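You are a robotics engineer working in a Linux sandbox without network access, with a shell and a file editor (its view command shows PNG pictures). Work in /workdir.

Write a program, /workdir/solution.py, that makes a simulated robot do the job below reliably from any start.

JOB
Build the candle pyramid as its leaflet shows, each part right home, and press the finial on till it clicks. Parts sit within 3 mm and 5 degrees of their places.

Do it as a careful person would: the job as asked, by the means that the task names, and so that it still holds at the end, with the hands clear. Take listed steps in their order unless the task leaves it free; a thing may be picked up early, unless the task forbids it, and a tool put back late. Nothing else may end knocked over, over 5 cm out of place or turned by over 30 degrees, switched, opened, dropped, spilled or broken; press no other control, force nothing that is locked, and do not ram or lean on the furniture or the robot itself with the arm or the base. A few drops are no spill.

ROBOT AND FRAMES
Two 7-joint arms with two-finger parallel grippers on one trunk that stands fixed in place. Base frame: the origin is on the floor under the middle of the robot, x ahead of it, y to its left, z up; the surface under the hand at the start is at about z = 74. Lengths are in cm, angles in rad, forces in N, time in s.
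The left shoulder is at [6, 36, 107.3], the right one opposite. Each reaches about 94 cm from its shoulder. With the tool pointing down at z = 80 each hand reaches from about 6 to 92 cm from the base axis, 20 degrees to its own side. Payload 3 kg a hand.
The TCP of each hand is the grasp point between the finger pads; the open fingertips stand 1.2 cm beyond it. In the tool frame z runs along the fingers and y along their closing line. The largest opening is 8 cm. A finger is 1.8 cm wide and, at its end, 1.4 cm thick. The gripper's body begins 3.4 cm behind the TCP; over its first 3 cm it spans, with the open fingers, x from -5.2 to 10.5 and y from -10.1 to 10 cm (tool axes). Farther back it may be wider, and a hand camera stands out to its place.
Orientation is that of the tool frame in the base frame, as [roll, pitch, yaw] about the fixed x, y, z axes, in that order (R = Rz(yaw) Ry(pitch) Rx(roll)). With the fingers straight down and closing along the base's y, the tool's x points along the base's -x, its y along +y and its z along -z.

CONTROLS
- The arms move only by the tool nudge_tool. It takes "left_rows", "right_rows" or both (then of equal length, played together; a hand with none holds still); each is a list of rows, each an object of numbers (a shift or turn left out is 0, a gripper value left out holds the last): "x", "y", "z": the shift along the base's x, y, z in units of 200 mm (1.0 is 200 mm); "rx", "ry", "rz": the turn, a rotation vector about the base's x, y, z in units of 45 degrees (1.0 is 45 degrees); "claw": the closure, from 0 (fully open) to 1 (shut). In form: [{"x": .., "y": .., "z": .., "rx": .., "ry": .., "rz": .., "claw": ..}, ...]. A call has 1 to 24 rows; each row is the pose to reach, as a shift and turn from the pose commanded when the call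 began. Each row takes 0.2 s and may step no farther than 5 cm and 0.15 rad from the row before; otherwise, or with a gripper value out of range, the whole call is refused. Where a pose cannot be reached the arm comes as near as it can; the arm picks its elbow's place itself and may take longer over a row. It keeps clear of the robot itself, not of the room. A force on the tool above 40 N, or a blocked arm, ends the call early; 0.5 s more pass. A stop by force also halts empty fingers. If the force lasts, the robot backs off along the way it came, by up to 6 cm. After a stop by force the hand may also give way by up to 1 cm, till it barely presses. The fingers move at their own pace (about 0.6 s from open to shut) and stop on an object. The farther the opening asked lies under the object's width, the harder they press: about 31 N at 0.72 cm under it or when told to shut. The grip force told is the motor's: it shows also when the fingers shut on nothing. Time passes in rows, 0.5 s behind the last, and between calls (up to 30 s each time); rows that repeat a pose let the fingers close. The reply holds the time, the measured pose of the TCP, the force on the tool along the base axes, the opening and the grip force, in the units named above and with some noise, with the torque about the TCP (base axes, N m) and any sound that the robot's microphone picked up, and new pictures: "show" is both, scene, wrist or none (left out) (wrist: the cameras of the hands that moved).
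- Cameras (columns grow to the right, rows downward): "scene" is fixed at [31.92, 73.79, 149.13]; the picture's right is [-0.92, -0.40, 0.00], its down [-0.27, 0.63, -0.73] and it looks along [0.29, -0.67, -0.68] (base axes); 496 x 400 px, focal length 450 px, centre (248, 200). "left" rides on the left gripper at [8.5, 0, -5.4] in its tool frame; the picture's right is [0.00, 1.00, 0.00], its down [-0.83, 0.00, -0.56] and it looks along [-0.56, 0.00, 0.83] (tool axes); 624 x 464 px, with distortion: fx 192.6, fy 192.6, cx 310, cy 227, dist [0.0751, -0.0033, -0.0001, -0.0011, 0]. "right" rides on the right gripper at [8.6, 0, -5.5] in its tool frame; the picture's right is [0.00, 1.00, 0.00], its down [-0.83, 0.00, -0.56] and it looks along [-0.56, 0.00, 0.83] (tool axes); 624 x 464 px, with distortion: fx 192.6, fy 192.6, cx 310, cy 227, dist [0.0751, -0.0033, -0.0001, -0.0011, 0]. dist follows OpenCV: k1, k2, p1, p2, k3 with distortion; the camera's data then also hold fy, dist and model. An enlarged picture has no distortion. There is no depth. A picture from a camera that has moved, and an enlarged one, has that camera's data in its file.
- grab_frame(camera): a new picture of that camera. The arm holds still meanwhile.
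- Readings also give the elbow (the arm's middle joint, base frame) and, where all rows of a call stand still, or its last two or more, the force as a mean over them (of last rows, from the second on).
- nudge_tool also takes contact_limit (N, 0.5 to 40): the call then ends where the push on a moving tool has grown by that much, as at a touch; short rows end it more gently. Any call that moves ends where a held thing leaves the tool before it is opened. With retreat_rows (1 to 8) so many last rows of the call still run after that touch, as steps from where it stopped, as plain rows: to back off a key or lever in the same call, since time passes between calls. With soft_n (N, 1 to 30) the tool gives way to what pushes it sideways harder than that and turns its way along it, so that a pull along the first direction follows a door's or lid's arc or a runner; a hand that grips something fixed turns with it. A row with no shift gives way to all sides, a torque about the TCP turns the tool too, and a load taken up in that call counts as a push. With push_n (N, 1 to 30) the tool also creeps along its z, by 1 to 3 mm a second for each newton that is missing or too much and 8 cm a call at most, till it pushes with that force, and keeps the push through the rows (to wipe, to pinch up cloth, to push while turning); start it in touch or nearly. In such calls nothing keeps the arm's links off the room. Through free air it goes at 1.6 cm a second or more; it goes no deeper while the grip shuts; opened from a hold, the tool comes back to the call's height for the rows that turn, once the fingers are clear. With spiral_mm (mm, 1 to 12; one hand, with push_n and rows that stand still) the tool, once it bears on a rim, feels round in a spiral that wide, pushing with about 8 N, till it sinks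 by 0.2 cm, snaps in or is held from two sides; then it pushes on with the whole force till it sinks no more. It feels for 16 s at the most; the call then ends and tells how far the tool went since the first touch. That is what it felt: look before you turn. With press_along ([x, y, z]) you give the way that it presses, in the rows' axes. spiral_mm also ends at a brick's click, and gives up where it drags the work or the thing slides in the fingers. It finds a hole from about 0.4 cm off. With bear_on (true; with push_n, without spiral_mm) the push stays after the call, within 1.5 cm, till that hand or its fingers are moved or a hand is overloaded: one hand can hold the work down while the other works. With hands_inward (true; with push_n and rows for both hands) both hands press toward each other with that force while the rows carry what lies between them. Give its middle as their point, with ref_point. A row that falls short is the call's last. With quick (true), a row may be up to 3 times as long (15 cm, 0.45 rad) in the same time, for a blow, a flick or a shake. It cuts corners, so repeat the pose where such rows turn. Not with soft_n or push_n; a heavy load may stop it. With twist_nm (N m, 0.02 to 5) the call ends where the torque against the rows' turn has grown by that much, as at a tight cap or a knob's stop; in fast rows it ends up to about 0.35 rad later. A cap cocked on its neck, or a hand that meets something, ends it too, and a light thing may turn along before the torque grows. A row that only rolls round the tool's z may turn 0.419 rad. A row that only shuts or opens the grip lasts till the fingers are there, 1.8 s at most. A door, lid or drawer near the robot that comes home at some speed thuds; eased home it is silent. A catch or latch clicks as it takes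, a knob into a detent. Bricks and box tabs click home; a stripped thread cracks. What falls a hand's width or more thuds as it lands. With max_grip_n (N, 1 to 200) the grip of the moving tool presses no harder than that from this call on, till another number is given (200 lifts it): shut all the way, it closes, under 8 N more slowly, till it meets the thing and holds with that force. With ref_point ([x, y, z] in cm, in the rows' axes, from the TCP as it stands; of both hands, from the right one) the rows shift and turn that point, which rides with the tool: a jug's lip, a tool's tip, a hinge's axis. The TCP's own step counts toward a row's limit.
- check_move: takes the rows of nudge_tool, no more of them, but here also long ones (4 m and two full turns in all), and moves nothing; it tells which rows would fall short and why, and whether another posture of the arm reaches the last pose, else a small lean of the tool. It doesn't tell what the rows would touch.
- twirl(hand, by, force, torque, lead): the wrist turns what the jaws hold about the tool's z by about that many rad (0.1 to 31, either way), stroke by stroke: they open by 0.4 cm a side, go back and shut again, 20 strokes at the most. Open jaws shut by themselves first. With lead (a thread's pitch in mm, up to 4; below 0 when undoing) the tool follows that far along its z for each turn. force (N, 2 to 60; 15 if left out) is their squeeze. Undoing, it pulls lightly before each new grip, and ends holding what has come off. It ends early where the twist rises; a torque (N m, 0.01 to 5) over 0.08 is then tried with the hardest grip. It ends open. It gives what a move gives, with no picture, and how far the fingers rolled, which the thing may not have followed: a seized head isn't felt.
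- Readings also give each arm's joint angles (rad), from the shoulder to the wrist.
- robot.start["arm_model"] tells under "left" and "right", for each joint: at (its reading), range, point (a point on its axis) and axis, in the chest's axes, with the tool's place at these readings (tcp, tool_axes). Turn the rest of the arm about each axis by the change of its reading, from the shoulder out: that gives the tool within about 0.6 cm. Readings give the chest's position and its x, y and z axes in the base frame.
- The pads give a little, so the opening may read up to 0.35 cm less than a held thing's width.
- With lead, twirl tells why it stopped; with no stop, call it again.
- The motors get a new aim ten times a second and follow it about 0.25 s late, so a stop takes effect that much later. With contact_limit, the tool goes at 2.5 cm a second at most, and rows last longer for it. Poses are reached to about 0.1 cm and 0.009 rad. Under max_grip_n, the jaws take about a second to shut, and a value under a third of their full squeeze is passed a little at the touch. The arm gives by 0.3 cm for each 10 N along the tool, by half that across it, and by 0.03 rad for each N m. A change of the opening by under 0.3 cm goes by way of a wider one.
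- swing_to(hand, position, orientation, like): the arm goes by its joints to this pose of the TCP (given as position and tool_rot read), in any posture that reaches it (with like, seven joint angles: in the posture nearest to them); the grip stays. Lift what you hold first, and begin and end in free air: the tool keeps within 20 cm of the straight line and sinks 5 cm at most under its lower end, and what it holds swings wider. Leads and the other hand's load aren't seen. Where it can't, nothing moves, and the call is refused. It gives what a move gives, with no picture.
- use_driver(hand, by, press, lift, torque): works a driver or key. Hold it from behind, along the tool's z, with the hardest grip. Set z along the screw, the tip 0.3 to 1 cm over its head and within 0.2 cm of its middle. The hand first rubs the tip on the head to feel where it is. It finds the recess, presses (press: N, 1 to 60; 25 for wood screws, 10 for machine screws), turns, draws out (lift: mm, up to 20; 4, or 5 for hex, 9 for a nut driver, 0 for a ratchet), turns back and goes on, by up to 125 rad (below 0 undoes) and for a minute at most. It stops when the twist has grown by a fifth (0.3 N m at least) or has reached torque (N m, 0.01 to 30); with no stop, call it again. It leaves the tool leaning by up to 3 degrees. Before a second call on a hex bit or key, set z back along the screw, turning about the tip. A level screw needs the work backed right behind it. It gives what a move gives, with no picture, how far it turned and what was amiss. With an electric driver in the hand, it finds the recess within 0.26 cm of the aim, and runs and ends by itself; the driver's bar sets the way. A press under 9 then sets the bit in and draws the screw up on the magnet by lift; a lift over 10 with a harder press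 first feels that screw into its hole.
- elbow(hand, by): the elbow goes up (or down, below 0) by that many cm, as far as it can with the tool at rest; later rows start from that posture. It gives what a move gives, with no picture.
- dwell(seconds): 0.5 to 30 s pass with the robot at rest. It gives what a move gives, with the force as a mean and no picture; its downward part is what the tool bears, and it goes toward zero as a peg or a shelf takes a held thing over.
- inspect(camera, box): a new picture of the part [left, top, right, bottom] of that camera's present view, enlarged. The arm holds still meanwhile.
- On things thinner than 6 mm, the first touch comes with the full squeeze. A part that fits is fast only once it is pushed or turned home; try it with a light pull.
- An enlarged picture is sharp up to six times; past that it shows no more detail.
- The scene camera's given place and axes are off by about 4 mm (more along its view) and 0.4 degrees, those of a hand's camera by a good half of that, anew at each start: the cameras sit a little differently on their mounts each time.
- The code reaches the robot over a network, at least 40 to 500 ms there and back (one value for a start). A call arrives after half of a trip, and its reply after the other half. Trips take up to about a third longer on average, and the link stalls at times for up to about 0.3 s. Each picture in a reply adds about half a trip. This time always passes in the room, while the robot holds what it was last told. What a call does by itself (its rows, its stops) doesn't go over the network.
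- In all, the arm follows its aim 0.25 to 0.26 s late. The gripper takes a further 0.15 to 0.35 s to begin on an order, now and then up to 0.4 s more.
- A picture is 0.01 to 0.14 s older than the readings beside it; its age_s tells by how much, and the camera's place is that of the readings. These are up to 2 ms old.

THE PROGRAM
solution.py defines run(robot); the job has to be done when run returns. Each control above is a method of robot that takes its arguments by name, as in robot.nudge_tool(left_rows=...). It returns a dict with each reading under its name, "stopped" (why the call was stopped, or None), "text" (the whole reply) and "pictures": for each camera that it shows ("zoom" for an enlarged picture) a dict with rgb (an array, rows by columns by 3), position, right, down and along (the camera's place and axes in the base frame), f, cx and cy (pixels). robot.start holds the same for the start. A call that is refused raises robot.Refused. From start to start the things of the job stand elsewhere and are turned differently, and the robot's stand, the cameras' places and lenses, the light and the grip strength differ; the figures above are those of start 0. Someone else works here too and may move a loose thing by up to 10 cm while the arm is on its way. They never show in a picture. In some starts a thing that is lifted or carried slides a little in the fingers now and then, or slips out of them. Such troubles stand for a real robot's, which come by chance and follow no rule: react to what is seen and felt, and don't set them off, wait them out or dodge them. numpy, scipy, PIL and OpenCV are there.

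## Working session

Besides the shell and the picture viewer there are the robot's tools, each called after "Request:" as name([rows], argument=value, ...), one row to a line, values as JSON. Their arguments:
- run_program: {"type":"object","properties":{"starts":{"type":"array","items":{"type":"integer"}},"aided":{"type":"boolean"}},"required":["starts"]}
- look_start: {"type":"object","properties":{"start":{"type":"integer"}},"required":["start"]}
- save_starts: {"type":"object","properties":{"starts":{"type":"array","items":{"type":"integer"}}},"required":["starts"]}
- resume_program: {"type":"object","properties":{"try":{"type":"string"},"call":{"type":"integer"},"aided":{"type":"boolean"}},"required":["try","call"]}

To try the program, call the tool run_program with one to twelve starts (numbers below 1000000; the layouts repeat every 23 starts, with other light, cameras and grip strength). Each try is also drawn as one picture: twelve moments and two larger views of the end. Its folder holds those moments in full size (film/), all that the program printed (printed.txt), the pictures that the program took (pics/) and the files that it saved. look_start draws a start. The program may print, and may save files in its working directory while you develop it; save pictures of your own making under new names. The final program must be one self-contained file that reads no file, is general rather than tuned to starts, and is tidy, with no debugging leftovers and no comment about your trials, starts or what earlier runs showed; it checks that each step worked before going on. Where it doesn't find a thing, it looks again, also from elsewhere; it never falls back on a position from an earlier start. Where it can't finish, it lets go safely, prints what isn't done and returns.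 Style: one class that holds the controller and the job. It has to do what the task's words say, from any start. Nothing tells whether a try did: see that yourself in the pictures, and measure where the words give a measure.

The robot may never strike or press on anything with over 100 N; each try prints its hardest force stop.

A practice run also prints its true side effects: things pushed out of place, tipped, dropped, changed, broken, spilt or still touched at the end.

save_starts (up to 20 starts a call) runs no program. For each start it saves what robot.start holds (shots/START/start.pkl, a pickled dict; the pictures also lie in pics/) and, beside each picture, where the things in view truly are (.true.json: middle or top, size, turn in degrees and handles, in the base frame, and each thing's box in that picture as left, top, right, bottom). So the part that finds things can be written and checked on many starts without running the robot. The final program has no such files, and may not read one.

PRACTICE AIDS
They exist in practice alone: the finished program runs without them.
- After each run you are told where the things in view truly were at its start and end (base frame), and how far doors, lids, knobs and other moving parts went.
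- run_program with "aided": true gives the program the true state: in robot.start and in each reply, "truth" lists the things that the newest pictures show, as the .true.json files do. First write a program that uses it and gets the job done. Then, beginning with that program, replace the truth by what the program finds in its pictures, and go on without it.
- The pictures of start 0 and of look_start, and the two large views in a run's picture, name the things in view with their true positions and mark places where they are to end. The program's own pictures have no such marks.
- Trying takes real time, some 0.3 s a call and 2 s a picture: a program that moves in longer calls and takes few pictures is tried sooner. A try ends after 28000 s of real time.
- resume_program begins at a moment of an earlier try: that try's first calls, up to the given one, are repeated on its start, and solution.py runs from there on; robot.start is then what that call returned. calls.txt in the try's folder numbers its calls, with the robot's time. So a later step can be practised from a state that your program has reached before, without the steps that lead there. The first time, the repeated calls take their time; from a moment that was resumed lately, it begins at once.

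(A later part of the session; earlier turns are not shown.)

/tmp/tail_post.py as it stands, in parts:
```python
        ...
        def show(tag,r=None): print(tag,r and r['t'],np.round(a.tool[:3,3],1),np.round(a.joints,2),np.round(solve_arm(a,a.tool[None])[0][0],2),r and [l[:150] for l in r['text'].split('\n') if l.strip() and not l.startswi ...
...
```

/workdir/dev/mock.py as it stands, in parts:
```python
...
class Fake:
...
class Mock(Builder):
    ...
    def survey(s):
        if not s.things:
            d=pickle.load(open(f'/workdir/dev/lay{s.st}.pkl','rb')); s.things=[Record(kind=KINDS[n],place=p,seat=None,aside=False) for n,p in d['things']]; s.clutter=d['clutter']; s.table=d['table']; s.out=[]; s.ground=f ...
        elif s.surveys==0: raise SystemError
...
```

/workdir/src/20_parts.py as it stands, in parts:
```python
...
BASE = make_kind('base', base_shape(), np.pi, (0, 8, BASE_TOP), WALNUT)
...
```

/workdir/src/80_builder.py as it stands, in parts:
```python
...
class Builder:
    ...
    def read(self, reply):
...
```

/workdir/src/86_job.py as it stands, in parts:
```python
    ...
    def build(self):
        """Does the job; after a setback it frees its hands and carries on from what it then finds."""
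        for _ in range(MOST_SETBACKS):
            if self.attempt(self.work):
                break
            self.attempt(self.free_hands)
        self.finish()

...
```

```bash
cd /workdir; cat src/30_edges.py src/40_search.py
```

```text
# ---------------------------------------------------------------- fitting a shape to pictures
def pixels_of(view, points):
    """Image coordinates and depths of points in a view."""
    local = (points - view.place[:3, 3]) @ view.place[:3, :3]
    depth = np.maximum(local[..., 2], 0.5)
    return view.f * local[..., :2] / depth[..., None] + view.centre, depth


def in_picture(view, pixels, border=2):
    return np.all((pixels >= border) & (pixels <= np.array(view.image.shape[1::-1]) - 1 - border), -1)


def sampled(image, pixels):
    flat = pixels.reshape(-1, pixels.shape[-2], 2).astype(np.float32)
    values = cv2.remap(image, flat, None, cv2.INTER_LINEAR, borderMode=cv2.BORDER_REPLICATE)
    return values.reshape(pixels.shape[:-1] + image.shape[2:])


def edge_matches(view, shape, place, index, reach):
    """The strongest picture edges within reach (cm) across each of the shape's edge samples."""
    points = moved(place, shape.edges[index, 0])
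    pixels, depth = pixels_of(view, points)
    along = pixels_of(view, points + 0.01 * shape.edges[index, 1] @ place[:3, :3].T)[0] - pixels
    good = in_picture(view, pixels, 4) & (length(along) * depth / view.f > 0.0025)
    if good.sum() < 6:
        return None
    points, pixels, along, cell = points[good], pixels[good], unit(along[good]), depth[good] / view.f
    across = along[:, ::-1] * [-1, 1]
    stride = max(1.0, reach / np.median(cell) / 24)
    count = int(reach / np.median(cell) / stride) + 4
    offsets = np.arange(-count, count + 1) * stride
    line = pixels[:, None] + offsets[:, None] * across[:, None]
    tones = np.mean([sampled(view.image, line + k * 1.5 * along[:, None]) for k in (-1, 0, 1)], 0)
    slope = length(tones[:, 2:] - tones[:, :-2])
    before, peak, after = slope[:, :-2], slope[:, 1:-1], slope[:, 2:]
    strength = peak / (tones[:, 2:-2].mean(-1) + 40) * ((peak > before) & (peak >= after))
    found = offsets[2:-2] + stride * 0.5 * (before - after) / np.minimum(before + after - 2 * peak, -1e-6)
    best = np.argsort(-strength, 1)[:, :5]
    strength, found = np.take_along_axis(strength, best, 1), np.take_along_axis(found, best, 1)
    normals = np.c_[across, -((pixels - view.centre) * across).sum(1) / view.f] @ view.place[:3, :3].T
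    return Record(points=points, normals=normals, offsets=found * cell[:, None], cell=cell, index=index[good],
                  weights=strength ** 2 / (strength ** 2 + 0.09 ** 2))


def nearest_edges(matches, expected, spread):
    """Soft choice of each sample's edge around the expected offset, as (offset, weight)."""
    spread = np.maximum(spread, 0.7 * matches.cell)
    likely = matches.weights * np.exp(-0.5 * ((matches.offsets - expected[:, None]) / spread[:, None]) ** 2)
    sharp = likely ** 2
    offset = (sharp * matches.offsets).sum(1) / np.maximum(sharp.sum(1), 1e-12)
    return offset, likely.max(1) ** 2 / (likely.max(1) + 0.1) / (spread / 0.02) ** 2


def joined(records):
    return Record(**{key: np.concatenate([vars(r)[key] for r in records]) for key in vars(records[0])})


def pose_rates(matches, origin):
    """How each sample moves across its edge when the shape shifts, or turns about the origin."""
    return np.c_[matches.normals, np.cross(matches.points - origin, matches.normals)]


def solve_matches(matches, rates, stiffness, drift, first, last):
    """The step that best lays the samples on their edges, held back by a prior."""
    step = np.zeros(rates.shape[1])
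    for spread in np.geomspace(first, last, 6):
        offset, weight = nearest_edges(matches, rates @ step, spread)
        weighted = rates.T * weight / 0.06 ** 2
        firmness = weighted @ rates + stiffness
        step = np.linalg.solve(firmness, weighted @ offset - stiffness @ drift)
    return step, firmness


def fit_shape(shape, start, views, others, reach, spreads, about=None):
    """Refines a pose on the views' edges. spreads: how far it may shift along and turn about the axes of a
    pose, by default those of the base frame through its middle."""
    first = middle = pose(moved(start, shape.middle)) if about is None else about
    basis, centring = np.kron(np.eye(2), first[:3, :3]), inverse(start) @ first
    stiffness = basis @ np.diag(1 / np.square(spreads)) @ basis.T
    place, fine = start, False
    for attempt in itertools.count():
        if attempt == 0 or fine:
            shown = [outline_points(shape, place, v.place[:3, 3], [*others, *v.hands]) for v in views]
        found = [edge_matches(v, shape, place, index, reach) for v, index in zip(views, shown)]
        if not any(found):
            return Record(place=start, quality=0.0, qualities=[0.0] * len(views), doubt=np.inf)
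        matches = joined([m for m in found if m])
        rates = pose_rates(matches, middle[:3, 3])
        drift = np.r_[middle[:3, 3] - first[:3, 3], turn_of(middle @ inverse(first))]
        step, firmness = solve_matches(matches, rates, stiffness, drift, reach / 2, max(reach / 6, 0.015))
        origin, middle = middle[:3, 3], shifted(middle, step[:3], step[3:])
        place = middle @ inverse(centring)
        if fine:
            break
        fine, reach = reach < 0.2, reach / 1.8

    def quality(m):
        miss = np.abs(m.offsets - (pose_rates(m, origin) @ step)[:, None])
        return (m.weights * np.exp(-0.5 * (miss / np.maximum(0.035, 0.9 * m.cell[:, None])) ** 2)).max(1).mean()

    return Record(place=place, quality=quality(matches), qualities=[quality(m) if m else 0.0 for m in found],
                  doubt=np.sqrt(np.linalg.eigvalsh(np.linalg.inv(firmness)[:3, :3]).max()), found=found)


def calibrate(arms, views, base):
    """Finds from the base's edges how the cameras sit on the hands and how the arms lie to each other; updates
    the arms and the views, and returns the base's pose."""
    stiffness = np.diag(1 / np.square([2, 2, .2, .003, .003, .1, *[.25, .25, .5, .005, .005, .005] * 2, .06, .06, .06]))
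    total = np.r_[np.zeros(6), np.ravel([(a.correction[:3, 3], turn_of(a.correction)) for a in arms]), arms[1].shift]
    for reach in 1, .7, .5, .3, .2, .12, .1:
        found, rates = [], []
        for view in views:
            eye, k = view.place[:3, 3], view.arm is arms[1]
            matches = edge_matches(view, BASE.shape, base, outline_points(BASE.shape, base, eye, view.hands), reach)
            if matches:
                camera = -pose_rates(matches, eye) @ np.kron(np.eye(2), view.place[:3, :3])
                rates.append(np.c_[pose_rates(matches, base[:3, 3]), camera * (1 - k), camera * k, -matches.normals * k])
                found.append(matches)
        step, _ = solve_matches(joined(found), np.vstack(rates), stiffness, total, reach / 2, max(reach / 6, 0.015))
        total, base = total + step, shifted(base, step[:3], step[3:6])
        arms[0].correction, arms[1].correction = (pose(*values) for values in total[6:18].reshape(2, 2, 3))
        arms[1].shift = total[18:]
        for view in views:
            view.place = shifted(view.given @ view.arm.correction, view.arm.shift)
    for arm in arms:
        own = [view for view in views if view.arm is arm]
        rates = np.vstack([np.c_[view.reading[:3, :3], np.eye(3)] for view in own] + [0.1 * np.eye(6)[3:]])
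        offsets = np.ravel([view.given[:3, 3] - view.reading[:3, 3] for view in own] + [np.zeros(3)])
        arm.bias = np.linalg.lstsq(rates, offsets, rcond=None)[0][3:]
    return base


# ---------------------------------------------------------------- finding a thing in pictures
# Each material's log tones against those of the table top: three means, then three spreads.
TONES = np.array([[.31, -.11, .25, .05, .07, .35], [.44, -.31, -.05, .05, .06, .35], [.47, -.07, -.50, .08, .06, .35],
                  [.69, -.33, -.35, .08, .07, .35], [1.1, .00, -.85, .20, .08, .35], [-.32, -.30, -.45, .10, .08, .35],
                  [.50, -.85, -.25, .09, .22, .50], [.26, .03, .05, .04, .04, .35], [.17, .15, .00, .04, .04, .30],
                  [.00, .00, -.05, .04, .04, .30], [.22, .06, .40, .04, .04, .25]])
TONE_LOW, TONE_CELL, TONE_BINS = np.array([-.6, -1.4, -2.2]), np.array([.032, .032, .22]), (64, 58, 16)
HEADINGS = 8


def affinity_table():
    """For each material and colour code, how well the colour suits it compared with the best material."""
    tones = TONE_LOW + TONE_CELL * (np.indices(TONE_BINS).reshape(3, -1).T + 0.5)
    density = np.array([(1 + np.square((tones - t[:3]) / t[3:]).sum(1) / 5) ** -4 for t in TONES])
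    return np.sqrt(density / np.maximum(density.max(0), 0.03)).astype(np.float32)


AFFINITY = affinity_table()


def log_tones(rgb):
    """Red and blue against green, and green itself, as logarithms."""
    red, green, blue = np.moveaxis(np.log(np.asarray(rgb, np.float32) + 6), -1, 0)
    return np.stack([red - green, blue - green, green], -1)


def table_tone(views):
    """The tone of the green table top, as the commonest greenish one."""
    tones = np.concatenate([log_tones(v.image[::4, ::4]).reshape(-1, 3) for v in views])
    tone = np.median(tones[np.argsort(tones[:, 0])[:len(tones) // 6]], 0)
    for _ in range(3):
        tone = np.median(tones[length(tones[:, :2] - tone[:2]) < 0.08], 0)
    return tone


def colour_codes(view):
    if view.codes is None:
        cells = ((log_tones(view.image) - view.arm.tone - TONE_LOW) / TONE_CELL).astype(np.int32)
        view.codes = np.ravel_multi_index(tuple(np.moveaxis(cells, -1, 0)), TONE_BINS, 'clip').astype(np.uint16)
    return view.codes


def ridge_maps(view):
    """For each heading of an edge's normal, the distance to the nearest such edge in quarter pixels."""
    if view.ridges is None:
        tones = np.log(np.float32(view.image) + 25)
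        gx, gy = (cv2.Sobel(tones, cv2.CV_32F, dx, 1 - dx) / 8 for dx in (1, 0))
        xx, xy, yy = (gx * gx).sum(-1), (gx * gy).sum(-1), (gy * gy).sum(-1)
        angle, slope = 0.5 * np.arctan2(2 * xy, xx - yy), 4000 * np.sqrt(xx + yy)
        ridges = cv2.Canny(np.int16(slope * np.cos(angle)), np.int16(slope * np.sin(angle)), 90, 170, L2gradient=True)
        masks = [(ridges == 0) | (np.abs(wrapped(angle - k * np.pi / HEADINGS, np.pi)) > 0.34) for k in range(HEADINGS)]
        view.ridges = np.uint8([np.minimum(4 * cv2.distanceTransform(np.uint8(m), cv2.DIST_L2, 3), 255) for m in masks])
    return view.ridges


def painted(view, bodies):
    """An image in which each pixel has a bit set for each material of the bodies that lies in its line of sight."""
    layers = {}
    for shape, place in bodies:
        for solid in shape.solids:
            pixels, depth = pixels_of(view, moved(place, solid.corners))
            if np.sum(depth > 1) > 2:
                hull = cv2.convexHull(np.int32(np.clip(pixels[depth > 1], -3000, 3000)))
                layer = layers.setdefault(solid.material, np.zeros(view.image.shape[:2], np.uint8))
                cv2.fillConvexPoly(layer, hull, 1)
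    return sum((np.uint16(cv2.dilate(layer, np.ones((3, 3)))) << material for material, layer in layers.items()),
               np.zeros(view.image.shape[:2], np.uint16))


def mark_known(views, bodies, covers=()):
    """Notes in the views which pixels the known bodies claim, and which are clear of the hands and the covers."""
    for view in views:
        view.claimed = painted(view, [*bodies, *view.hands])
        view.clear = (view.claimed >> STEEL == 0) & (painted(view, covers) == 0)
        view.clear[[0, -1]] = view.clear[:, [0, -1]] = False


def few(count, most):
    return np.random.default_rng(0).permutation(count)[:most]


def read_pixels(view, local):
    """Row, column and whether it is seen, for points in the camera's axes."""
    pixels = view.f * local[..., :2] / np.maximum(local[..., 2:], 0.5) + view.centre + 0.5
    column, row = (np.clip(pixels[..., k], 0, view.image.shape[1 - k] - 1).astype(np.int32) for k in (0, 1))
    return row, column, view.clear[row, column]


def colour_evidence(view, material, row, column):
    """A colour that a known thing accounts for counts for less."""
    return AFFINITY[material, colour_codes(view)[row, column]] * (1 - 0.5 * (view.claimed[row, column] >> material & 1))


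def likeness(shape, poses, views, blur=None, samples=40):
    """How well the views show the shape at each pose: by its colours and, given a blur (cm), its edges too."""
    index = few(len(shape.faces), samples)
    faces, materials = shape.faces[index].astype(np.float32), shape.materials[index]
    index = few(len(shape.edges), 700)
    edges, crease = shape.edges[index].astype(np.float32), shape.crease[index]
    sums = np.zeros((4, len(poses)))
    for view in views:
        local = (inverse(view.place) @ poses).astype(np.float32)
        middle = local[:, :3, :3] @ shape.middle + local[:, :3, 3]
        near = np.flatnonzero(in_picture(view, view.f * middle[:, :2] / np.maximum(middle[:, 2:], 0.5) + view.centre,
                                         -0.5 * view.f * shape.radius / np.maximum(middle[:, 2:], 5)))
        turns, shifts = local[near, :3, :3].transpose(0, 2, 1), local[near, :3, 3]
        eyes = -np.einsum('nij,nj->ni', turns, shifts)

        def facing(samples, k):
            return eyes @ samples[:, k].T - (samples[:, 0] * samples[:, k]).sum(1)

        row, column, seen = read_pixels(view, faces[:, 0] @ turns + shifts[:, None])
        weight = seen * np.maximum(facing(faces, 1), 0) / length(eyes)[:, None]
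        sums[:2, near] += (weight * colour_evidence(view, materials, row, column)).sum(1), weight.sum(1)
        if blur:
            a, b = facing(edges, 2) > 0, facing(edges, 3) > 0
            n, k = np.nonzero(np.where(a & b, crease != 0, (a ^ b) & (crease >= 0)))
            points, along = (edges[k, :2] @ turns[n]).transpose(1, 0, 2)
            points = points + shifts[n]
            along = along[:, :2] * points[:, 2:] - points[:, :2] * along[:, 2:]
            way = np.rint(np.arctan2(along[:, 0], -along[:, 1]) * HEADINGS / np.pi).astype(int) % HEADINGS
            row, column, seen = read_pixels(view, points)
            miss = ridge_maps(view)[way, row, column] * points[:, 2] / (4 * view.f * blur)
            weight = seen * np.where(a & b, 0.4, 1.0)[n, k]
            sums[2:, near] += np.bincount(n, weight / (1 + miss ** 2), len(near)), np.bincount(n, weight, len(near))
    colour = sums[0] / (sums[1] + samples / 25)
    return colour * (sums[2] / (sums[3] + 8) if blur else 1)


def settled(shape, poses, floor):
    """The poses, each raised or lowered till the shape rests on the floor map."""
    points = np.vstack([shape.hull[few(len(shape.hull), 90)], shape.edges[few(len(shape.edges), 40), 0]])
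    points = points @ poses[:, :3, :3].transpose(0, 2, 1) + poses[:, None, :3, 3]
    poses = poses.copy()
    poses[:, 2, 3] += (height_at(floor, points) - points[..., 2]).max(1)
    return poses


def jiggled(shape, poses, spread, spin_spread, count, random):
    """For each pose, itself and count - 1 others near it."""
    turns = random.normal(size=(len(poses), count, 3)) * spread / shape.radius
    turns[..., :2] *= random.random((len(poses), count, 1)) < 0.5
    own = random.normal(size=(len(poses), count, 1)) * spin_spread * UP
    shifts = random.normal(size=turns.shape) * spread * 0.7
    turns[:, 0] = own[:, 0] = shifts[:, 0] = 0
    result = np.repeat(poses, count, 0)
    middles = result[:, :3, :3] @ shape.middle + result[:, :3, 3] + shifts.reshape(-1, 3)
    outer, inner = (Rotation.from_rotvec(t.reshape(-1, 3)).as_matrix() for t in (turns, own))
    result[:, :3, :3] = outer @ result[:, :3, :3] @ inner
    result[:, :3, 3] = middles - result[:, :3, :3] @ shape.middle
    return result


def distinct(kind, poses, scores, count):
    """Indices of the best poses that differ in place or, for up to three at a place, in attitude."""
    marks, chosen = poses[:, :3, :3] @ kind.mark + poses[:, :3, 3], []
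    axes = poses[:, :3, 2] if kind.period < 3 else poses[:, :3, :3].reshape(-1, 9) / 1.4
    for i in np.argsort(-scores):
        close = [j for j in chosen if length(marks[i] - marks[j]) < 0.6 * kind.shape.radius]
        if len(close) < 3 and all(length(axes[i] - axes[j]) > 0.45 for j in close):
            chosen.append(i)
        if len(chosen) == count:
            break
    return chosen


def polished(kind, poses, views, spread, floor=None):
    """The poses after a random search near each, on the floor map if there is one; the best first."""
    random = np.random.default_rng(0)
    for spread in np.geomspace(spread, 0.12, 9):
        poses = jiggled(kind.shape, poses, spread, 0.6 * spread * kind.period * (kind.period < 3.2), 28, random)
        poses = poses if floor is None else settled(kind.shape, poses, floor)
        scores = likeness(kind.shape, poses, views, max(spread, 0.18), 70).reshape(-1, 28)
        poses = poses[28 * np.arange(len(scores)) + scores.argmax(1)]
    return [poses[i] for i in distinct(kind, poses, scores.max(1), len(poses))]


def guesses(kind, views, floor, area, count):
    """Likely poses of a kind of thing that rests on the floor map within the area's cells, best first."""
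    shape, stride = kind.shape, max(2, int(kind.shape.radius / 2.5))
    spots = MAP_ORIGIN + MAP_CELL * stride * np.argwhere(area[::stride, ::stride])
    seeds, scores = [], []
    for rest in kind.rests:
        period = kind.period if abs(rest[2, 2]) > 0.99 and kind.period < 4 else 2 * np.pi
        attitudes = np.array([spin(2 * np.pi * k / 20) @ rest for k in range(max(1, round(20 * period / 2 / np.pi)))])
        attitudes[:, :3, 3] = -attitudes[:, :3, :3] @ kind.mark
        marks = np.c_[spots, height_at(floor, spots) - moved(attitudes[0], shape.hull)[:, 2].min()]
        sums = np.zeros((2, len(marks)))
        for view in views:
            row, column, seen = read_pixels(view, moved(inverse(view.place), marks))
            sums += seen * colour_evidence(view, kind.material, row, column), seen
        likely = sums[0] / (sums[1] + 0.2)
        marks = marks[np.argsort(-likely)[:min(900, np.sum(likely > 0.3))]]
        poses = np.tile(attitudes, (len(marks), 1, 1, 1))
        poses[..., :3, 3] += marks[:, None]
        score = likeness(shape, poses.reshape(-1, 4, 4), views).reshape(poses.shape[:2])
        best = np.arange(len(marks))[:, None], np.argsort(-score, 1)[:, :2]
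        seeds += list(poses[best].reshape(-1, 4, 4))
        scores += list(score[best].ravel())
    if not seeds:
        return []
    poses = np.array(seeds)[np.argsort(scores)[-1500:]]
    spread = 0.25 + 0.07 * shape.radius
    poses = poses[distinct(kind, poses, likeness(shape, poses, views, spread), count)]
    return polished(kind, poses, views, 1.3 * spread, floor)[:count]


def colour_match(shape, place, views, others):
    """The share of the shape's visible faces that has the right colour."""
    index = few(len(shape.faces), 240)
    points, normals = moved(place, shape.faces[index, 0]), shape.faces[index, 1] @ place[:3, :3].T
    sums = np.array([0, 2.0])
    for view in views:
        eye = view.place[:3, 3]
        row, column, _ = read_pixels(view, moved(inverse(view.place), points))
        weight = np.maximum((unit(eye - points) * normals).sum(1), 0) * in_picture(view, pixels_of(view, points)[0])
        weight[weight > 0] *= ~hidden(points[weight > 0], eye, [(shape, place), *others, *view.hands])
        sums += weight @ AFFINITY[shape.materials[index], colour_codes(view)[row, column]], weight.sum()
    return sums[0] / sums[1]


def judged_fit(shape, start, views, others, spreads, about=None, reach=0.5):
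    """A fit in the views that show the shape best, with a score from its edges and its colours."""
    points = moved(start, shape.hull[few(len(shape.hull), 12)])
    worth = [np.mean(in_picture(v, pixels) * v.f / depth) for v in views for pixels, depth in [pixels_of(v, points)]]
    views = [views[k] for k in np.argsort(worth)[::-1][:5] if worth[k] > 0]
    fit = fit_shape(shape, start, views, others, reach, spreads, about)
    fit.score = fit.quality * colour_match(shape, fit.place, views, others)
    return fit


def shares(views, points, *materials):
    """For each material, the share of the views that show it at the points."""
    sums = np.zeros((len(materials) + 1, *points.shape[:-1]), np.float32)
    for view in views:
        row, column, seen = read_pixels(view, moved(np.float32(inverse(view.place)), points))
        codes = colour_codes(view)[row, column]
        sums += [seen * (AFFINITY[material, codes] > 0.7) for material in materials] + [seen]
    return sums[:-1] / np.maximum(sums[-1], 1)


def map_points(height):
    return np.dstack([MAP_SPOTS, np.full(MAP_SHAPE, height, np.float32)])


def patches(mask, radius, least):
    """The cells, as (column, row), of each patch of a mask that is that wide and has that many cells."""
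    _, labels, stats, _ = cv2.connectedComponentsWithStats(cv2.morphologyEx(np.uint8(mask), cv2.MORPH_OPEN, disc(radius)))
    return [cv2.findNonZero(np.uint8(labels == k)) for k in 1 + np.flatnonzero(stats[1:, cv2.CC_STAT_AREA] >= least)]


def table_cells(views, ground):
    """The cells within the outline of the green table top."""
    green = patches(shares(views, map_points(ground), TABLE)[0] > 0.45, 0.75, 500)
    if not green:
        raise RuntimeError('the table is not in sight')
    return cv2.fillConvexPoly(np.zeros(MAP_SHAPE, np.uint8), cv2.convexHull(np.vstack(green)), 1) > 0


def tray_guesses(kind, views, ground, table):
    """Poses of a tray on the patches of felt, the best first."""
    poses = []
    for cells in patches(table & (shares(views, map_points(ground + TRAY_TOP), FELT)[0] > 0.3), 0.5, 3000):
        corners = MAP_ORIGIN + MAP_CELL * cv2.boxPoints(cv2.minAreaRect(cells))[:, ::-1]
        for k in range(4):
            x, y = corners[k - 1] - corners[k], corners[k - 3] - corners[k]
            for along, across in (x, y), (y, x):
                middle = corners[k] + 16 * unit(along) + 12.5 * unit(across)
                poses += [pose((*middle, ground), (0, 0, np.arctan2(*way[::-1]))) for way in (along, -along)]
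    if not poses:
        return []
    scores = likeness(kind.key, np.array(poses), views, samples=200) * likeness(kind.shape, np.array(poses), views, 0.5)
    return [poses[k] for k in np.argsort(-scores)[:3]]


def surface_heights(view, second, ground):
    """For each pixel of a view, the height at which a second view shows the same texture; infinite if at none."""
    def texture(image):
        tones = np.log(np.float32(image).sum(-1) + 30)
        tones -= cv2.blur(tones, (15, 15))
        return tones / np.sqrt(cv2.blur(tones * tones, (15, 15)) + 1e-4)

    pixels = np.dstack(np.indices(view.clear.shape)[::-1])[::2, ::2]
    rays = np.dstack([(pixels - view.centre) / view.f, np.ones(pixels.shape[:2])]) @ view.place[:3, :3].T
    own, other = texture(view.image)[::2, ::2], texture(second.image) * second.clear
    eye, levels = view.place[:3, 3], ground + np.arange(-1, 16, 0.3)
    matches = np.array([
        cv2.blur(own * sampled(other, pixels_of(second, eye + rays * (level - eye[2]) / rays[..., 2:])[0]), (9, 9))
        for level in levels])
    heights = np.float32(np.where(matches.max(0) > 0.6, levels[matches.argmax(0)], np.inf))
    return cv2.resize(cv2.medianBlur(heights, 5), view.clear.shape[::-1], interpolation=cv2.INTER_NEAREST)


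def clutter_map(views, ground, table):
    """The heights of the things on the table that nothing known accounts for, carved by the sight of bare table
    and of lower surfaces."""
    cells = np.argwhere(cv2.erode(np.uint8(table), disc(2))[::2, ::2]) * 2
    heights = np.full(MAP_SHAPE, ground, np.float32)
    for height in ground + np.arange(0.6, 12):
        points = np.c_[MAP_SPOTS[tuple(cells.T)], np.full(len(cells), height)]
        bare, strange = np.zeros((2, len(cells)), int)
        for view in views:
            row, column, seen = read_pixels(view, moved(inverse(view.place), points))
            plain = AFFINITY[[[TABLE], [FELT]], colour_codes(view)[row, column]].max(0) > 0.5
            bare += seen & (plain | (view.surface is not None and view.surface[row, column] < height - 0.6))
            strange += seen * ~plain * np.where(view.claimed[row, column] & ~np.uint16(1 << FELT), -1, 2)
        cells = cells[(bare == 0) & (strange > 0)]
        heights[tuple(cells.T)] = height + 0.7
    return cv2.morphologyEx(cv2.dilate(heights, np.ones((2, 2))), cv2.MORPH_OPEN, np.ones((5, 5)))
```

```bash
cd /workdir; cat dev/mock.py; echo -------; cat dev/trace.py; echo ------; cat dev/lg.sh dev/ev.sh dev/build.sh dev/rp.py dev/load.py
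```

```text
exec(open('/workdir/dev/load.py').read())
KINDS={k.name:k for k in [BASE,VANE_TRAY,CANDLE_TRAY,LEAFLET]+STEPS}
class Fake:
    Refused=ValueError
    def __init__(s,st):
        s.start=pickle.load(open(f'/workdir/shots/{st}/start.pkl','rb')); s.r=dict(s.start); s.arms={h:make_arm(h,s.start) for h in('left','right')}; s.t=0; s.width=1; s.bad=0; s.b=None
    def nudge_tool(s,left_rows=None,right_rows=None,**k):
        h='left' if left_rows else 'right'; rows=left_rows or right_rows; T=tool_pose(h,s.r); last=T; assert len(rows)<=24; Ns=[]
        for r in rows:
            N=shifted(T,20*np.array([r['x'],r['y'],r['z']]),np.pi/4*np.array([r['rx'],r['ry'],r['rz']])); assert length(N[:3,3]-last[:3,3])<=5 and turn_between(N,last)<=.15; last=N; Ns.append(N)
        q,c=solve_arm(s.arms[h],np.array(Ns)); s.bad+=np.isinf(c).sum()
        s.t+=.2*len(rows)+.8
        if 'claw' in r: s.r[h+'_width']=max(8*(1-r['claw']),s.width); s.r[h+'_gripper_force']=20
        s.r[h+'_position']=N[:3,3]; s.r[h+'_tool_rot']=Rotation.from_matrix(N[:3,:3]).as_euler('xyz'); s.r[h+'_joint angles']=q[-1]; s.r['stopped']=None; s.r['text']=''; return s.r
    def elbow(s,**k): return s.r
class Mock(Builder):
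    def clings(s,*a): return False
    def straighten(s,*a): pass
    def best_move(s,thing,room,places,*a,**k):
        m=super().best_move(thing,room,places,*a,**k)
        if m.cost<np.inf: m.stage=min(places,key=lambda p:length((p-m.goal)[:3,3])+3*min(turn_between(p@thing.kind.aspects,m.goal)+.01*thing.kind.aspect_costs))
        return m
    def survey(s):
        if not s.things:
            d=pickle.load(open(f'/workdir/dev/lay{s.st}.pkl','rb')); s.things=[Record(kind=KINDS[n],place=p,seat=None,aside=False) for n,p in d['things']]; s.clutter=d['clutter']; s.table=d['table']; s.out=[]; s.ground=float(s.clutter.min())
        elif s.surveys==0: raise SystemError
    def snap(s,*a): return None
    def refit(s,t,*a):
        if s.holder(t): s.relocate(t,t.place)
        return True
    def find_spin(s,*a): pass
    def fetch(s,m):
        s.robot.width=m.grip.width-.05+.4*(m.thing.kind is VANE and turn_between(m.aspect,np.eye(4))>.4); s.out.append('%s%s%s%.0f'%(m.thing.kind.name[:3],m.arm.name[0].upper()+('/' if m.skew else '')+('D' if s.stands_fast(m.thing) and m.thing.kind is VANE and turn_between(m.aspect,np.eye(4))>.1 else ''),'*' if m.aside else '~' if m.seat is None else '',m.cost)); super().fetch(m)
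    def lay_down(s,m): super().lay_down(m); s.out[-1]+='v'; m.thing.place=m.stage; assert len(s.out)<34
    def take_post(s,*a):
        ok=super().take_post(*a)
        if not ok: s.out[-1]+='?'
        return ok
    def park(s,a): s.out[-1]+='p'; super().park(a)
if __name__=='__main__':
  for st in map(int,sys.argv[1:]):
    t=time.process_time(); b=Mock(Fake(st)); b.st=st
    try: b.build()
    except (SystemError,AssertionError): pass
    print(st,'cpu %.0f sim %.0f bad %d'%(time.process_time()-t,b.robot.t,b.robot.bad),*b.out,flush=True)
-------


import pickle, time, traceback
def _show(T): return '(%.2f %.2f %.2f | %.1f %.1f %.1f)'%(*T[:3,3],*np.degrees(Rotation.from_matrix(T[:3,:3]).as_euler('xyz')))
_judged=judged_fit; _FITS=[]
def judged_fit(*a,**k):
    f=_judged(*a,**k); _FITS.append(f); return f
class Traced(Builder):
    def __init__(s,robot):
        s.f=open('log.txt','w'); s.d=open('fits.pkl','wb'); s.t=0; s.n=0; s.calls=0; s.fits=0; s.brief=[]; s.quiet=False; super().__init__(robot)
    def log(s,*a): print('%6.1f c%d'%(s.t,s.calls),*a,file=s.f,flush=True)
    def read(s,r):
        s.t=r['t']; s.calls+=r is not s.robot.start; return super().read(r)
    def command(s,arm,steps,opening=None,**o):
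        rob=s.robot; s.last=None
        class Spy:
            def nudge_tool(_,**k): s.last=rob.nudge_tool(**k); return s.last
            def __getattr__(_,n): return getattr(rob,n)
        s.robot=Spy()
        try: return super().command(arm,steps,opening,**o)
        finally:
            s.robot=rob; r=s.last
            if r:
                extra=[l[:200] for l in r['text'].split('\n') if l.strip() and not l.startswith(('left_','right_','chest','t:','left joints','right joints'))]
                extra=['TOUCH'+l[14:18] if 'as much as was asked' in l else l for l in extra]
                if extra or (o and set(o)!={'contact_limit'}) or (opening and len(steps)==2 and not steps.any()): s.log('   cmd',arm.name[0],len(steps),o,_show(arm.tool),'F',r[arm.name+'_force'],'w',arm.opening,r[arm.name+'_gripper_force'],*extra)
    def snap(s,*a):
        v=super().snap(*a); v.index=s.n; s.n+=1; s.calls+=1; return v
    def state(s): return dict(things=[(t.kind.name,t.place,t.seat) for t in s.things],ground=s.ground,arms=[dict(tool=a.tool,opening=a.opening,joints=a.joints,tone=a.tone,correction=a.correction,shift=a.shift,bias=a.bias,load=[k for k,t in enumerate(s.things) if t is a.load],grip=a.grip and (a.grip.tool,a.grip.width)) for a in s.arms])
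    def dump(s,what,views,**k):
        pickle.dump(dict(what=what,t=s.t,**s.state(),views=[dict(index=v.index,arm=v.arm.name,place=v.place,given=v.given,reading=v.reading,f=v.f,centre=v.centre,hands=[(0 if h is FINGER else 1 if h is PALM else 2,p) for h,p in v.hands]) for v in views],**k),s.d); s.d.flush(); s.fits+=1
    def refit(s,thing,views,about=None):
        s.dump('refit',views,thing=[k for k,t in enumerate(s.things) if t is thing][0],about=about); old=thing.place; _FITS.clear(); ok=super().refit(thing,views,about)
        s.log('  fit#%d'%(s.fits-1),thing.kind.name,'held' if s.holder(thing) else 'loose' if thing.seat is None else 'seated','OK' if ok else 'FAILED',['%.2f/%.2f'%(f.score,f.quality) for f in _FITS],np.round(_FITS[0].qualities,2),'d',np.round(thing.place[:3,3]-old[:3,3],2),np.round(np.degrees(turn_of(thing.place@inverse(old))),1),_show(thing.place))
        return ok
    def take_stock(s,views):
        s.dump('stock',views); super().take_stock(views); s.log('stock#%d'%(s.fits-1),'missing',[k.name for k in (BASE,VANE_TRAY,CANDLE_TRAY,LEAFLET,*STEPS) if s.missing(k)])
    def survey(s):
        s.log('SURVEY'); super().survey()
        for t in s.things: s.log('    ',t.kind.name,t.seat,_show(t.place))
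        for a in s.arms: s.log('    cal',_show(a.correction),np.round(a.shift,2),np.round(a.bias,2))
        pickle.dump(dict(things=[(t.kind.name,t.place) for t in s.things],seats=[t.seat for t in s.things],clutter=s.clutter,table=s.table),open('lay%d.pkl'%s.surveys,'wb'))
    def act(s,name,m):
        s.log(name.upper(),m.thing.kind.name,m.arm.name,'cost %.1f'%m.cost,'seat',m.seat,'aside' if m.aside else '','grip',_show(m.grip.tool),'goal',_show(m.goal),'cpu %.0f'%time.process_time())
        try: getattr(Builder,name)(s,m)
        except Exception as e: s.log('TROUBLE',repr(e)); raise
    def fetch(s,m): s.act('fetch',m)
    def seat(s,m): s.act('seat',m)
    def lay_down(s,m): s.act('lay_down',m)
    def note_seat(s,thing,*a):
        old=thing.place; super().note_seat(thing,*a)
        if not a: s.log('  NOTE',thing.kind.name,thing.seat,'off',np.round(old[:3,3]-thing.place[:3,3],2),'%.1f deg'%np.degrees(turn_between(old,thing.place)))
    def bring(s,arm,place,*a):
        r=super().bring(arm,place,*a)
        s.log('   bring',a,'rest',np.round((arm.load.place-place)[:3,3],2),'%.1f deg'%np.degrees(turn_between(arm.load.place,place))); return r
    def take_post(s,arm,point,*a):
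        ok=super().take_post(arm,point,*a); s.log('   post',arm.name,ok,np.round((arm.tool@arm.lens.mount)[:3,3]-point),np.round(arm.joints,1)); return ok
    def travel(s,arm,target,*a,**k):
        super().travel(arm,target,*a,**k); s.log('   travel',arm.name,_show(arm.tool),np.round(arm.joints,1),'planned',np.round(solve_arm(arm,arm.tool[None])[0][0],1))
def run(robot):
    b=Traced(robot)
    try: b.build()
    except Exception: print(traceback.format_exc()[-400:]); b.log(traceback.format_exc())
    print('t %.0f cpu %.0f'%(b.t,time.process_time()))
------
#!/bin/bash
# lg.sh RUN_START from_t to_t : log without survey listings
d=$(ls -d /workdir/runs/${1%_*}_start${1#*_}); awk -v a=$2 -v b=$3 '$1>=a && $1<=b' $d/log.txt | grep -v '^ *[0-9.]* c[0-9]*      [a-z]' | cut -c1-${4:-210}
#!/bin/bash
# ev.sh RUN_START [from to]: main events only
d=/workdir/runs/${1%_*}_start${1#*_}; awk -v a=${2:-0} -v b=${3:-99999} '$1>=a && $1<=b' $d/log.txt | grep -E 'FETCH|SEAT|LAY_DOWN|TROUBLE|SURVEY|NOTE|FAILED|heard|stock|SETBACK' | sed -E 's/ grip \(.*goal/ goal/; s/ cpu [0-9]+//; s/ c[0-9]+ / /; s/cmd.*heard/heard/; s/\[.*\] d .*\] / /; s/RuntimeError//' | cut -c1-130
#!/bin/bash
# build.sh [dev-tail ...] : concatenates src (and dev tails) into solution.py
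cd /workdir; cat src/*.py "$@" > solution.py; python -c "import ast;ast.parse(open('solution.py').read())" && wc -l solution.py
exec(open('/workdir/dev/load.py').read())
KINDS={k.name:k for k in [BASE,VANE_TRAY,CANDLE_TRAY,LEAFLET]+STEPS}
def rundir(r): return r if '/' in r else sorted(glob.glob('/workdir/runs/*_start%s'%r if '_' not in r else '/workdir/runs/%s_start%s'%tuple(r.split('_'))))[-1]
def records(r):
    f=open(rundir(r)+'/fits.pkl','rb'); o=[]
    while True:
        try: o.append(pickle.load(f))
        except Exception: return o
_st=pickle.load(open('/workdir/shots/0/start.pkl','rb'))
def restore(r,d):
    """builder + views as they were at record d"""
    b=Builder(Record(start=_st)); pics=sorted(glob.glob(rundir(r)+'/pics/*_zoom.png'),key=lambda p:int(os.path.basename(p).split('_')[0]))
    b.things=[Record(kind=KINDS[n],place=p,seat=s,aside=False) for n,p,s in d['things']]; b.ground=d['ground']
    for a,x in zip(b.arms,d['arms']):
        vars(a).update({k:x[k] for k in('tool','opening','joints','tone','correction','shift','bias')}); a.load=b.things[x['load'][0]] if x['load'] else None
        a.grip=x['grip'] and Record(tool=x['grip'][0],width=x['grip'][1],cost=0)
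    vs=[Record(arm=b.arms[v['arm']=='right'],reading=v['reading'],given=v['given'],place=v['place'],f=v['f'],centre=v['centre'],codes=None,ridges=None,index=v['index'],
        image=cv2.GaussianBlur(cv2.imread(pics[v['index']])[:,:,::-1].copy(),(0,0),.8),hands=[((FINGER,PALM,FITTINGS)[k],p) for k,p in v['hands']]) for v in d['views']]
    mark_known(vs,[]); l=sorted(glob.glob(rundir(r)+'/lay*.pkl'))
    if l: x=pickle.load(open(l[0],'rb')); b.clutter=x['clutter']; b.table=x['table']
    return b,vs
if __name__=='__main__':
    r=sys.argv[1]; R=records(r); ims=[]
    for n in map(int,sys.argv[2:]):
        d=R[n]; b,vs=restore(r,d); t=b.things[d['thing']]; old=t.place; ok=b.refit(t,vs,d['about']); print(n,t.kind.name,ok,show(old),show(t.place))
        if len(vs)>3: vs=sorted(vs,key=lambda v:-v.f/pixels_of(v,old[:3,3])[1]*in_picture(v,pixels_of(v,old[:3,3])[0]))[:2]
        for v in vs:
            im=draw(v,[(t.kind.shape,old)],1,b.bodies(t),(0,0,255)); im=draw(v,[(t.kind.shape,t.place)],1,b.bodies(t),(255,255,0),im); cv2.putText(im,'%d %s'%(n,t.kind.name),(3,20),0,.7,(0,255,255),2); ims.append(im)
    sheet(ims,min(4,len(ims)) if len(ims)>6 else min(3,len(ims)),w=468 if len(ims)>6 else 624)
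import glob,pickle,time,sys,os
_src=''.join(open(_f).read() for _f in sorted(glob.glob('/workdir/src/*.py'))); _f='/tmp/all_%d.py'%(hash(_src)%1); open(_f,'w').write(_src); exec(compile(_src,_f,'exec'))
np.set_printoptions(suppress=True,precision=2,linewidth=170)
def P(x,y,z,yaw=0,roll=0,pitch=0):
    T=np.eye(4);T[:3,3]=x,y,z;T[:3,:3]=Rotation.from_euler('xyz',np.radians([roll,pitch,yaw])).as_matrix();return T
def show(T): return '(%.2f %.2f %.2f | %.1f %.1f %.1f)'%(*T[:3,3],*np.degrees(Rotation.from_matrix(T[:3,:3]).as_euler('xyz')))
def draw(v,bodies,s=1,others=(),colour=(255,255,0),im=None):
    if im is None: im=np.ascontiguousarray(cv2.resize(v.image[:,:,::-1],None,fx=s,fy=s,interpolation=cv2.INTER_CUBIC))
    for shape,place in bodies:
        i=outline_points(shape,place,v.place[:3,3],[*others,*v.hands],700); u,_=pixels_of(v,moved(place,shape.edges[i,0]))
        for a in (u+.5)*s-.5:
            if abs(a).max()<5000: cv2.circle(im,(int(a[0]*16),int(a[1]*16)),11,colour,-1,cv2.LINE_AA,4)
    return im
def sheet(ims,cols,f='/tmp/a.png',w=468):
    o=[]
    for im in ims:
        h=int(w*464/624); s=min(w/im.shape[1],h/im.shape[0]); im=cv2.resize(im,None,fx=s,fy=s,interpolation=cv2.INTER_AREA if s<1 else cv2.INTER_CUBIC); c=np.zeros((h,w,3),np.uint8); c[:im.shape[0],:im.shape[1]]=im[:h,:w]; o.append(c)
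    while len(o)%cols:o.append(o[0]*0)
    cv2.imwrite(f,np.vstack([np.hstack(o[i:i+cols]) for i in range(0,len(o),cols)]))
```

```bash
cd /workdir; cat > /tmp/t.py <<'EOF'
exec(open('/workdir/dev/mock.py').read().split("if __name__")[0])
class M(Mock):
    def clearing(s,t):
        m=super().clearing(t); print('  clearing',t.kind.name,show(t.place),'->',m.cost, show(m.goal) if m.cost<np.inf else '',flush=True); return m
    def take_cost(s,t,*a):
        c=super().take_cost(t,*a)
        if a and len(a)>1: print('    later',t.kind.name,'%.1f'%c,'now %.1f'%super().take_cost(t,a[0]))
        return c
    def lay_down(s,m): super().lay_down(m); assert len(s.out)<3
st=int(sys.argv[1]); b=M(Fake(st)); b.st=st
b.survey(); print([ (t.kind.name,np.round(t.place[:2,3])) for t in b.things if t.kind is BASE])
try: b.build()
except (SystemError,AssertionError): pass
print(*b.out)
EOF
export OMP_NUM_THREADS=1; timeout 200 python /tmp/t.py 0 > /tmp/t1.txt 2>&1 & timeout 200 python /tmp/t.py 2 > /tmp/t2.txt 2>&1; wait; head -40 /tmp/t1.txt; head -40 /tmp/t2.txt
```

```text
[('base', array([66., 10.]))]

[('base', array([65.,  9.]))]
```

```bash
cd /workdir; sed -i '/^b.survey()/d' /tmp/t.py; export OMP_NUM_THREADS=1; timeout 100 python /tmp/t.py 0 > /tmp/t1.txt 2>&1 & timeout 100 python /tmp/t.py 2 > /tmp/t2.txt 2>&1; wait; head -40 /tmp/t1.txt; echo; head -40 /tmp/t2.txt
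```

```text
    later candle 0.0 now 0.0
    later candle 0.0 now 0.0
    later pillar 0.0 now 0.0
    later pillar 0.0 now 0.0
    later vane 4.0 now 4.0
    later vane 3.1 now 3.1
    later vane 11.4 now 2.7
  clearing vane (90.69 11.96 75.45 | -36.4 7.5 139.1) -> 16.83136021586111 (91.72 14.71 75.16 | -16.0 8.0 135.0)
    later candle 0.0 now 0.0
    later candle 0.0 now 0.0
    later pillar 0.0 now 0.0
    later pillar 0.0 now 0.0
    later vane 4.0 now 4.0
    later vane 3.1 now 3.1
    later vane 12.6 now 4.1
  clearing vane (91.84 14.85 75.26 | -37.0 8.0 135.0) -> 18.12892659885406 (91.72 14.71 75.16 | -16.0 8.0 135.0)
    later candle 0.0 now 0.0
    later candle 0.0 now 0.0
    later pillar 0.0 now 0.0
    later pillar 0.0 now 0.0
    later vane 4.0 now 4.0
    later vane 3.1 now 3.1
    later vane 12.6 now 4.1
  clearing vane (91.84 14.85 75.26 | -37.0 8.0 135.0) -> 18.12892659885406 (91.72 14.71 75.16 | -16.0 8.0 135.0)
vanL*17v vanL*18v vanL*18v

    later candle 0.0 now 0.0
    later candle 0.0 now 0.0
    later pillar 0.0 now 0.0
    later pillar 0.0 now 0.0
    later vane 4.0 now 4.0
    later vane 4.0 now 4.0
    later vane 4.0 now 4.0
    later vane 4.0 now 4.0
    later vane 4.0 now 4.0
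    later vane 12.5 now 9.5
  clearing vane (86.29 4.31 75.21 | -36.6 7.8 104.3) -> 27.7123494462216 (88.51 5.05 75.19 | -22.0 8.0 90.0)
    later candle 0.0 now 0.0
    later candle 0.0 now 0.0
    later pillar 0.0 now 0.0
    later pillar 0.0 now 0.0
    later vane 4.0 now 4.0
    later vane 4.0 now 4.0
    later vane 4.0 now 4.0
    later vane 4.0 now 4.0
    later vane 4.0 now 4.0
    later vane inf now 6.6
  clearing vane (88.64 5.06 75.27 | -37.0 8.0 90.0) -> 23.238293317692076 (88.51 5.05 75.19 | -22.0 8.0 90.0)
    later candle 0.0 now 0.0
    later candle 0.0 now 0.0
    later pillar 0.0 now 0.0
    later pillar 0.0 now 0.0
    later vane 4.0 now 4.0
    later vane 4.0 now 4.0
    later vane 4.0 now 4.0
    later vane 4.0 now 4.0
    later vane 4.0 now 4.0
    later vane inf now 6.6
  clearing vane (88.64 5.06 75.27 | -37.0 8.0 90.0) -> 23.238293317692076 (88.51 5.05 75.19 | -22.0 8.0 90.0)
vanL*28v vanL*23v vanL*23v
```

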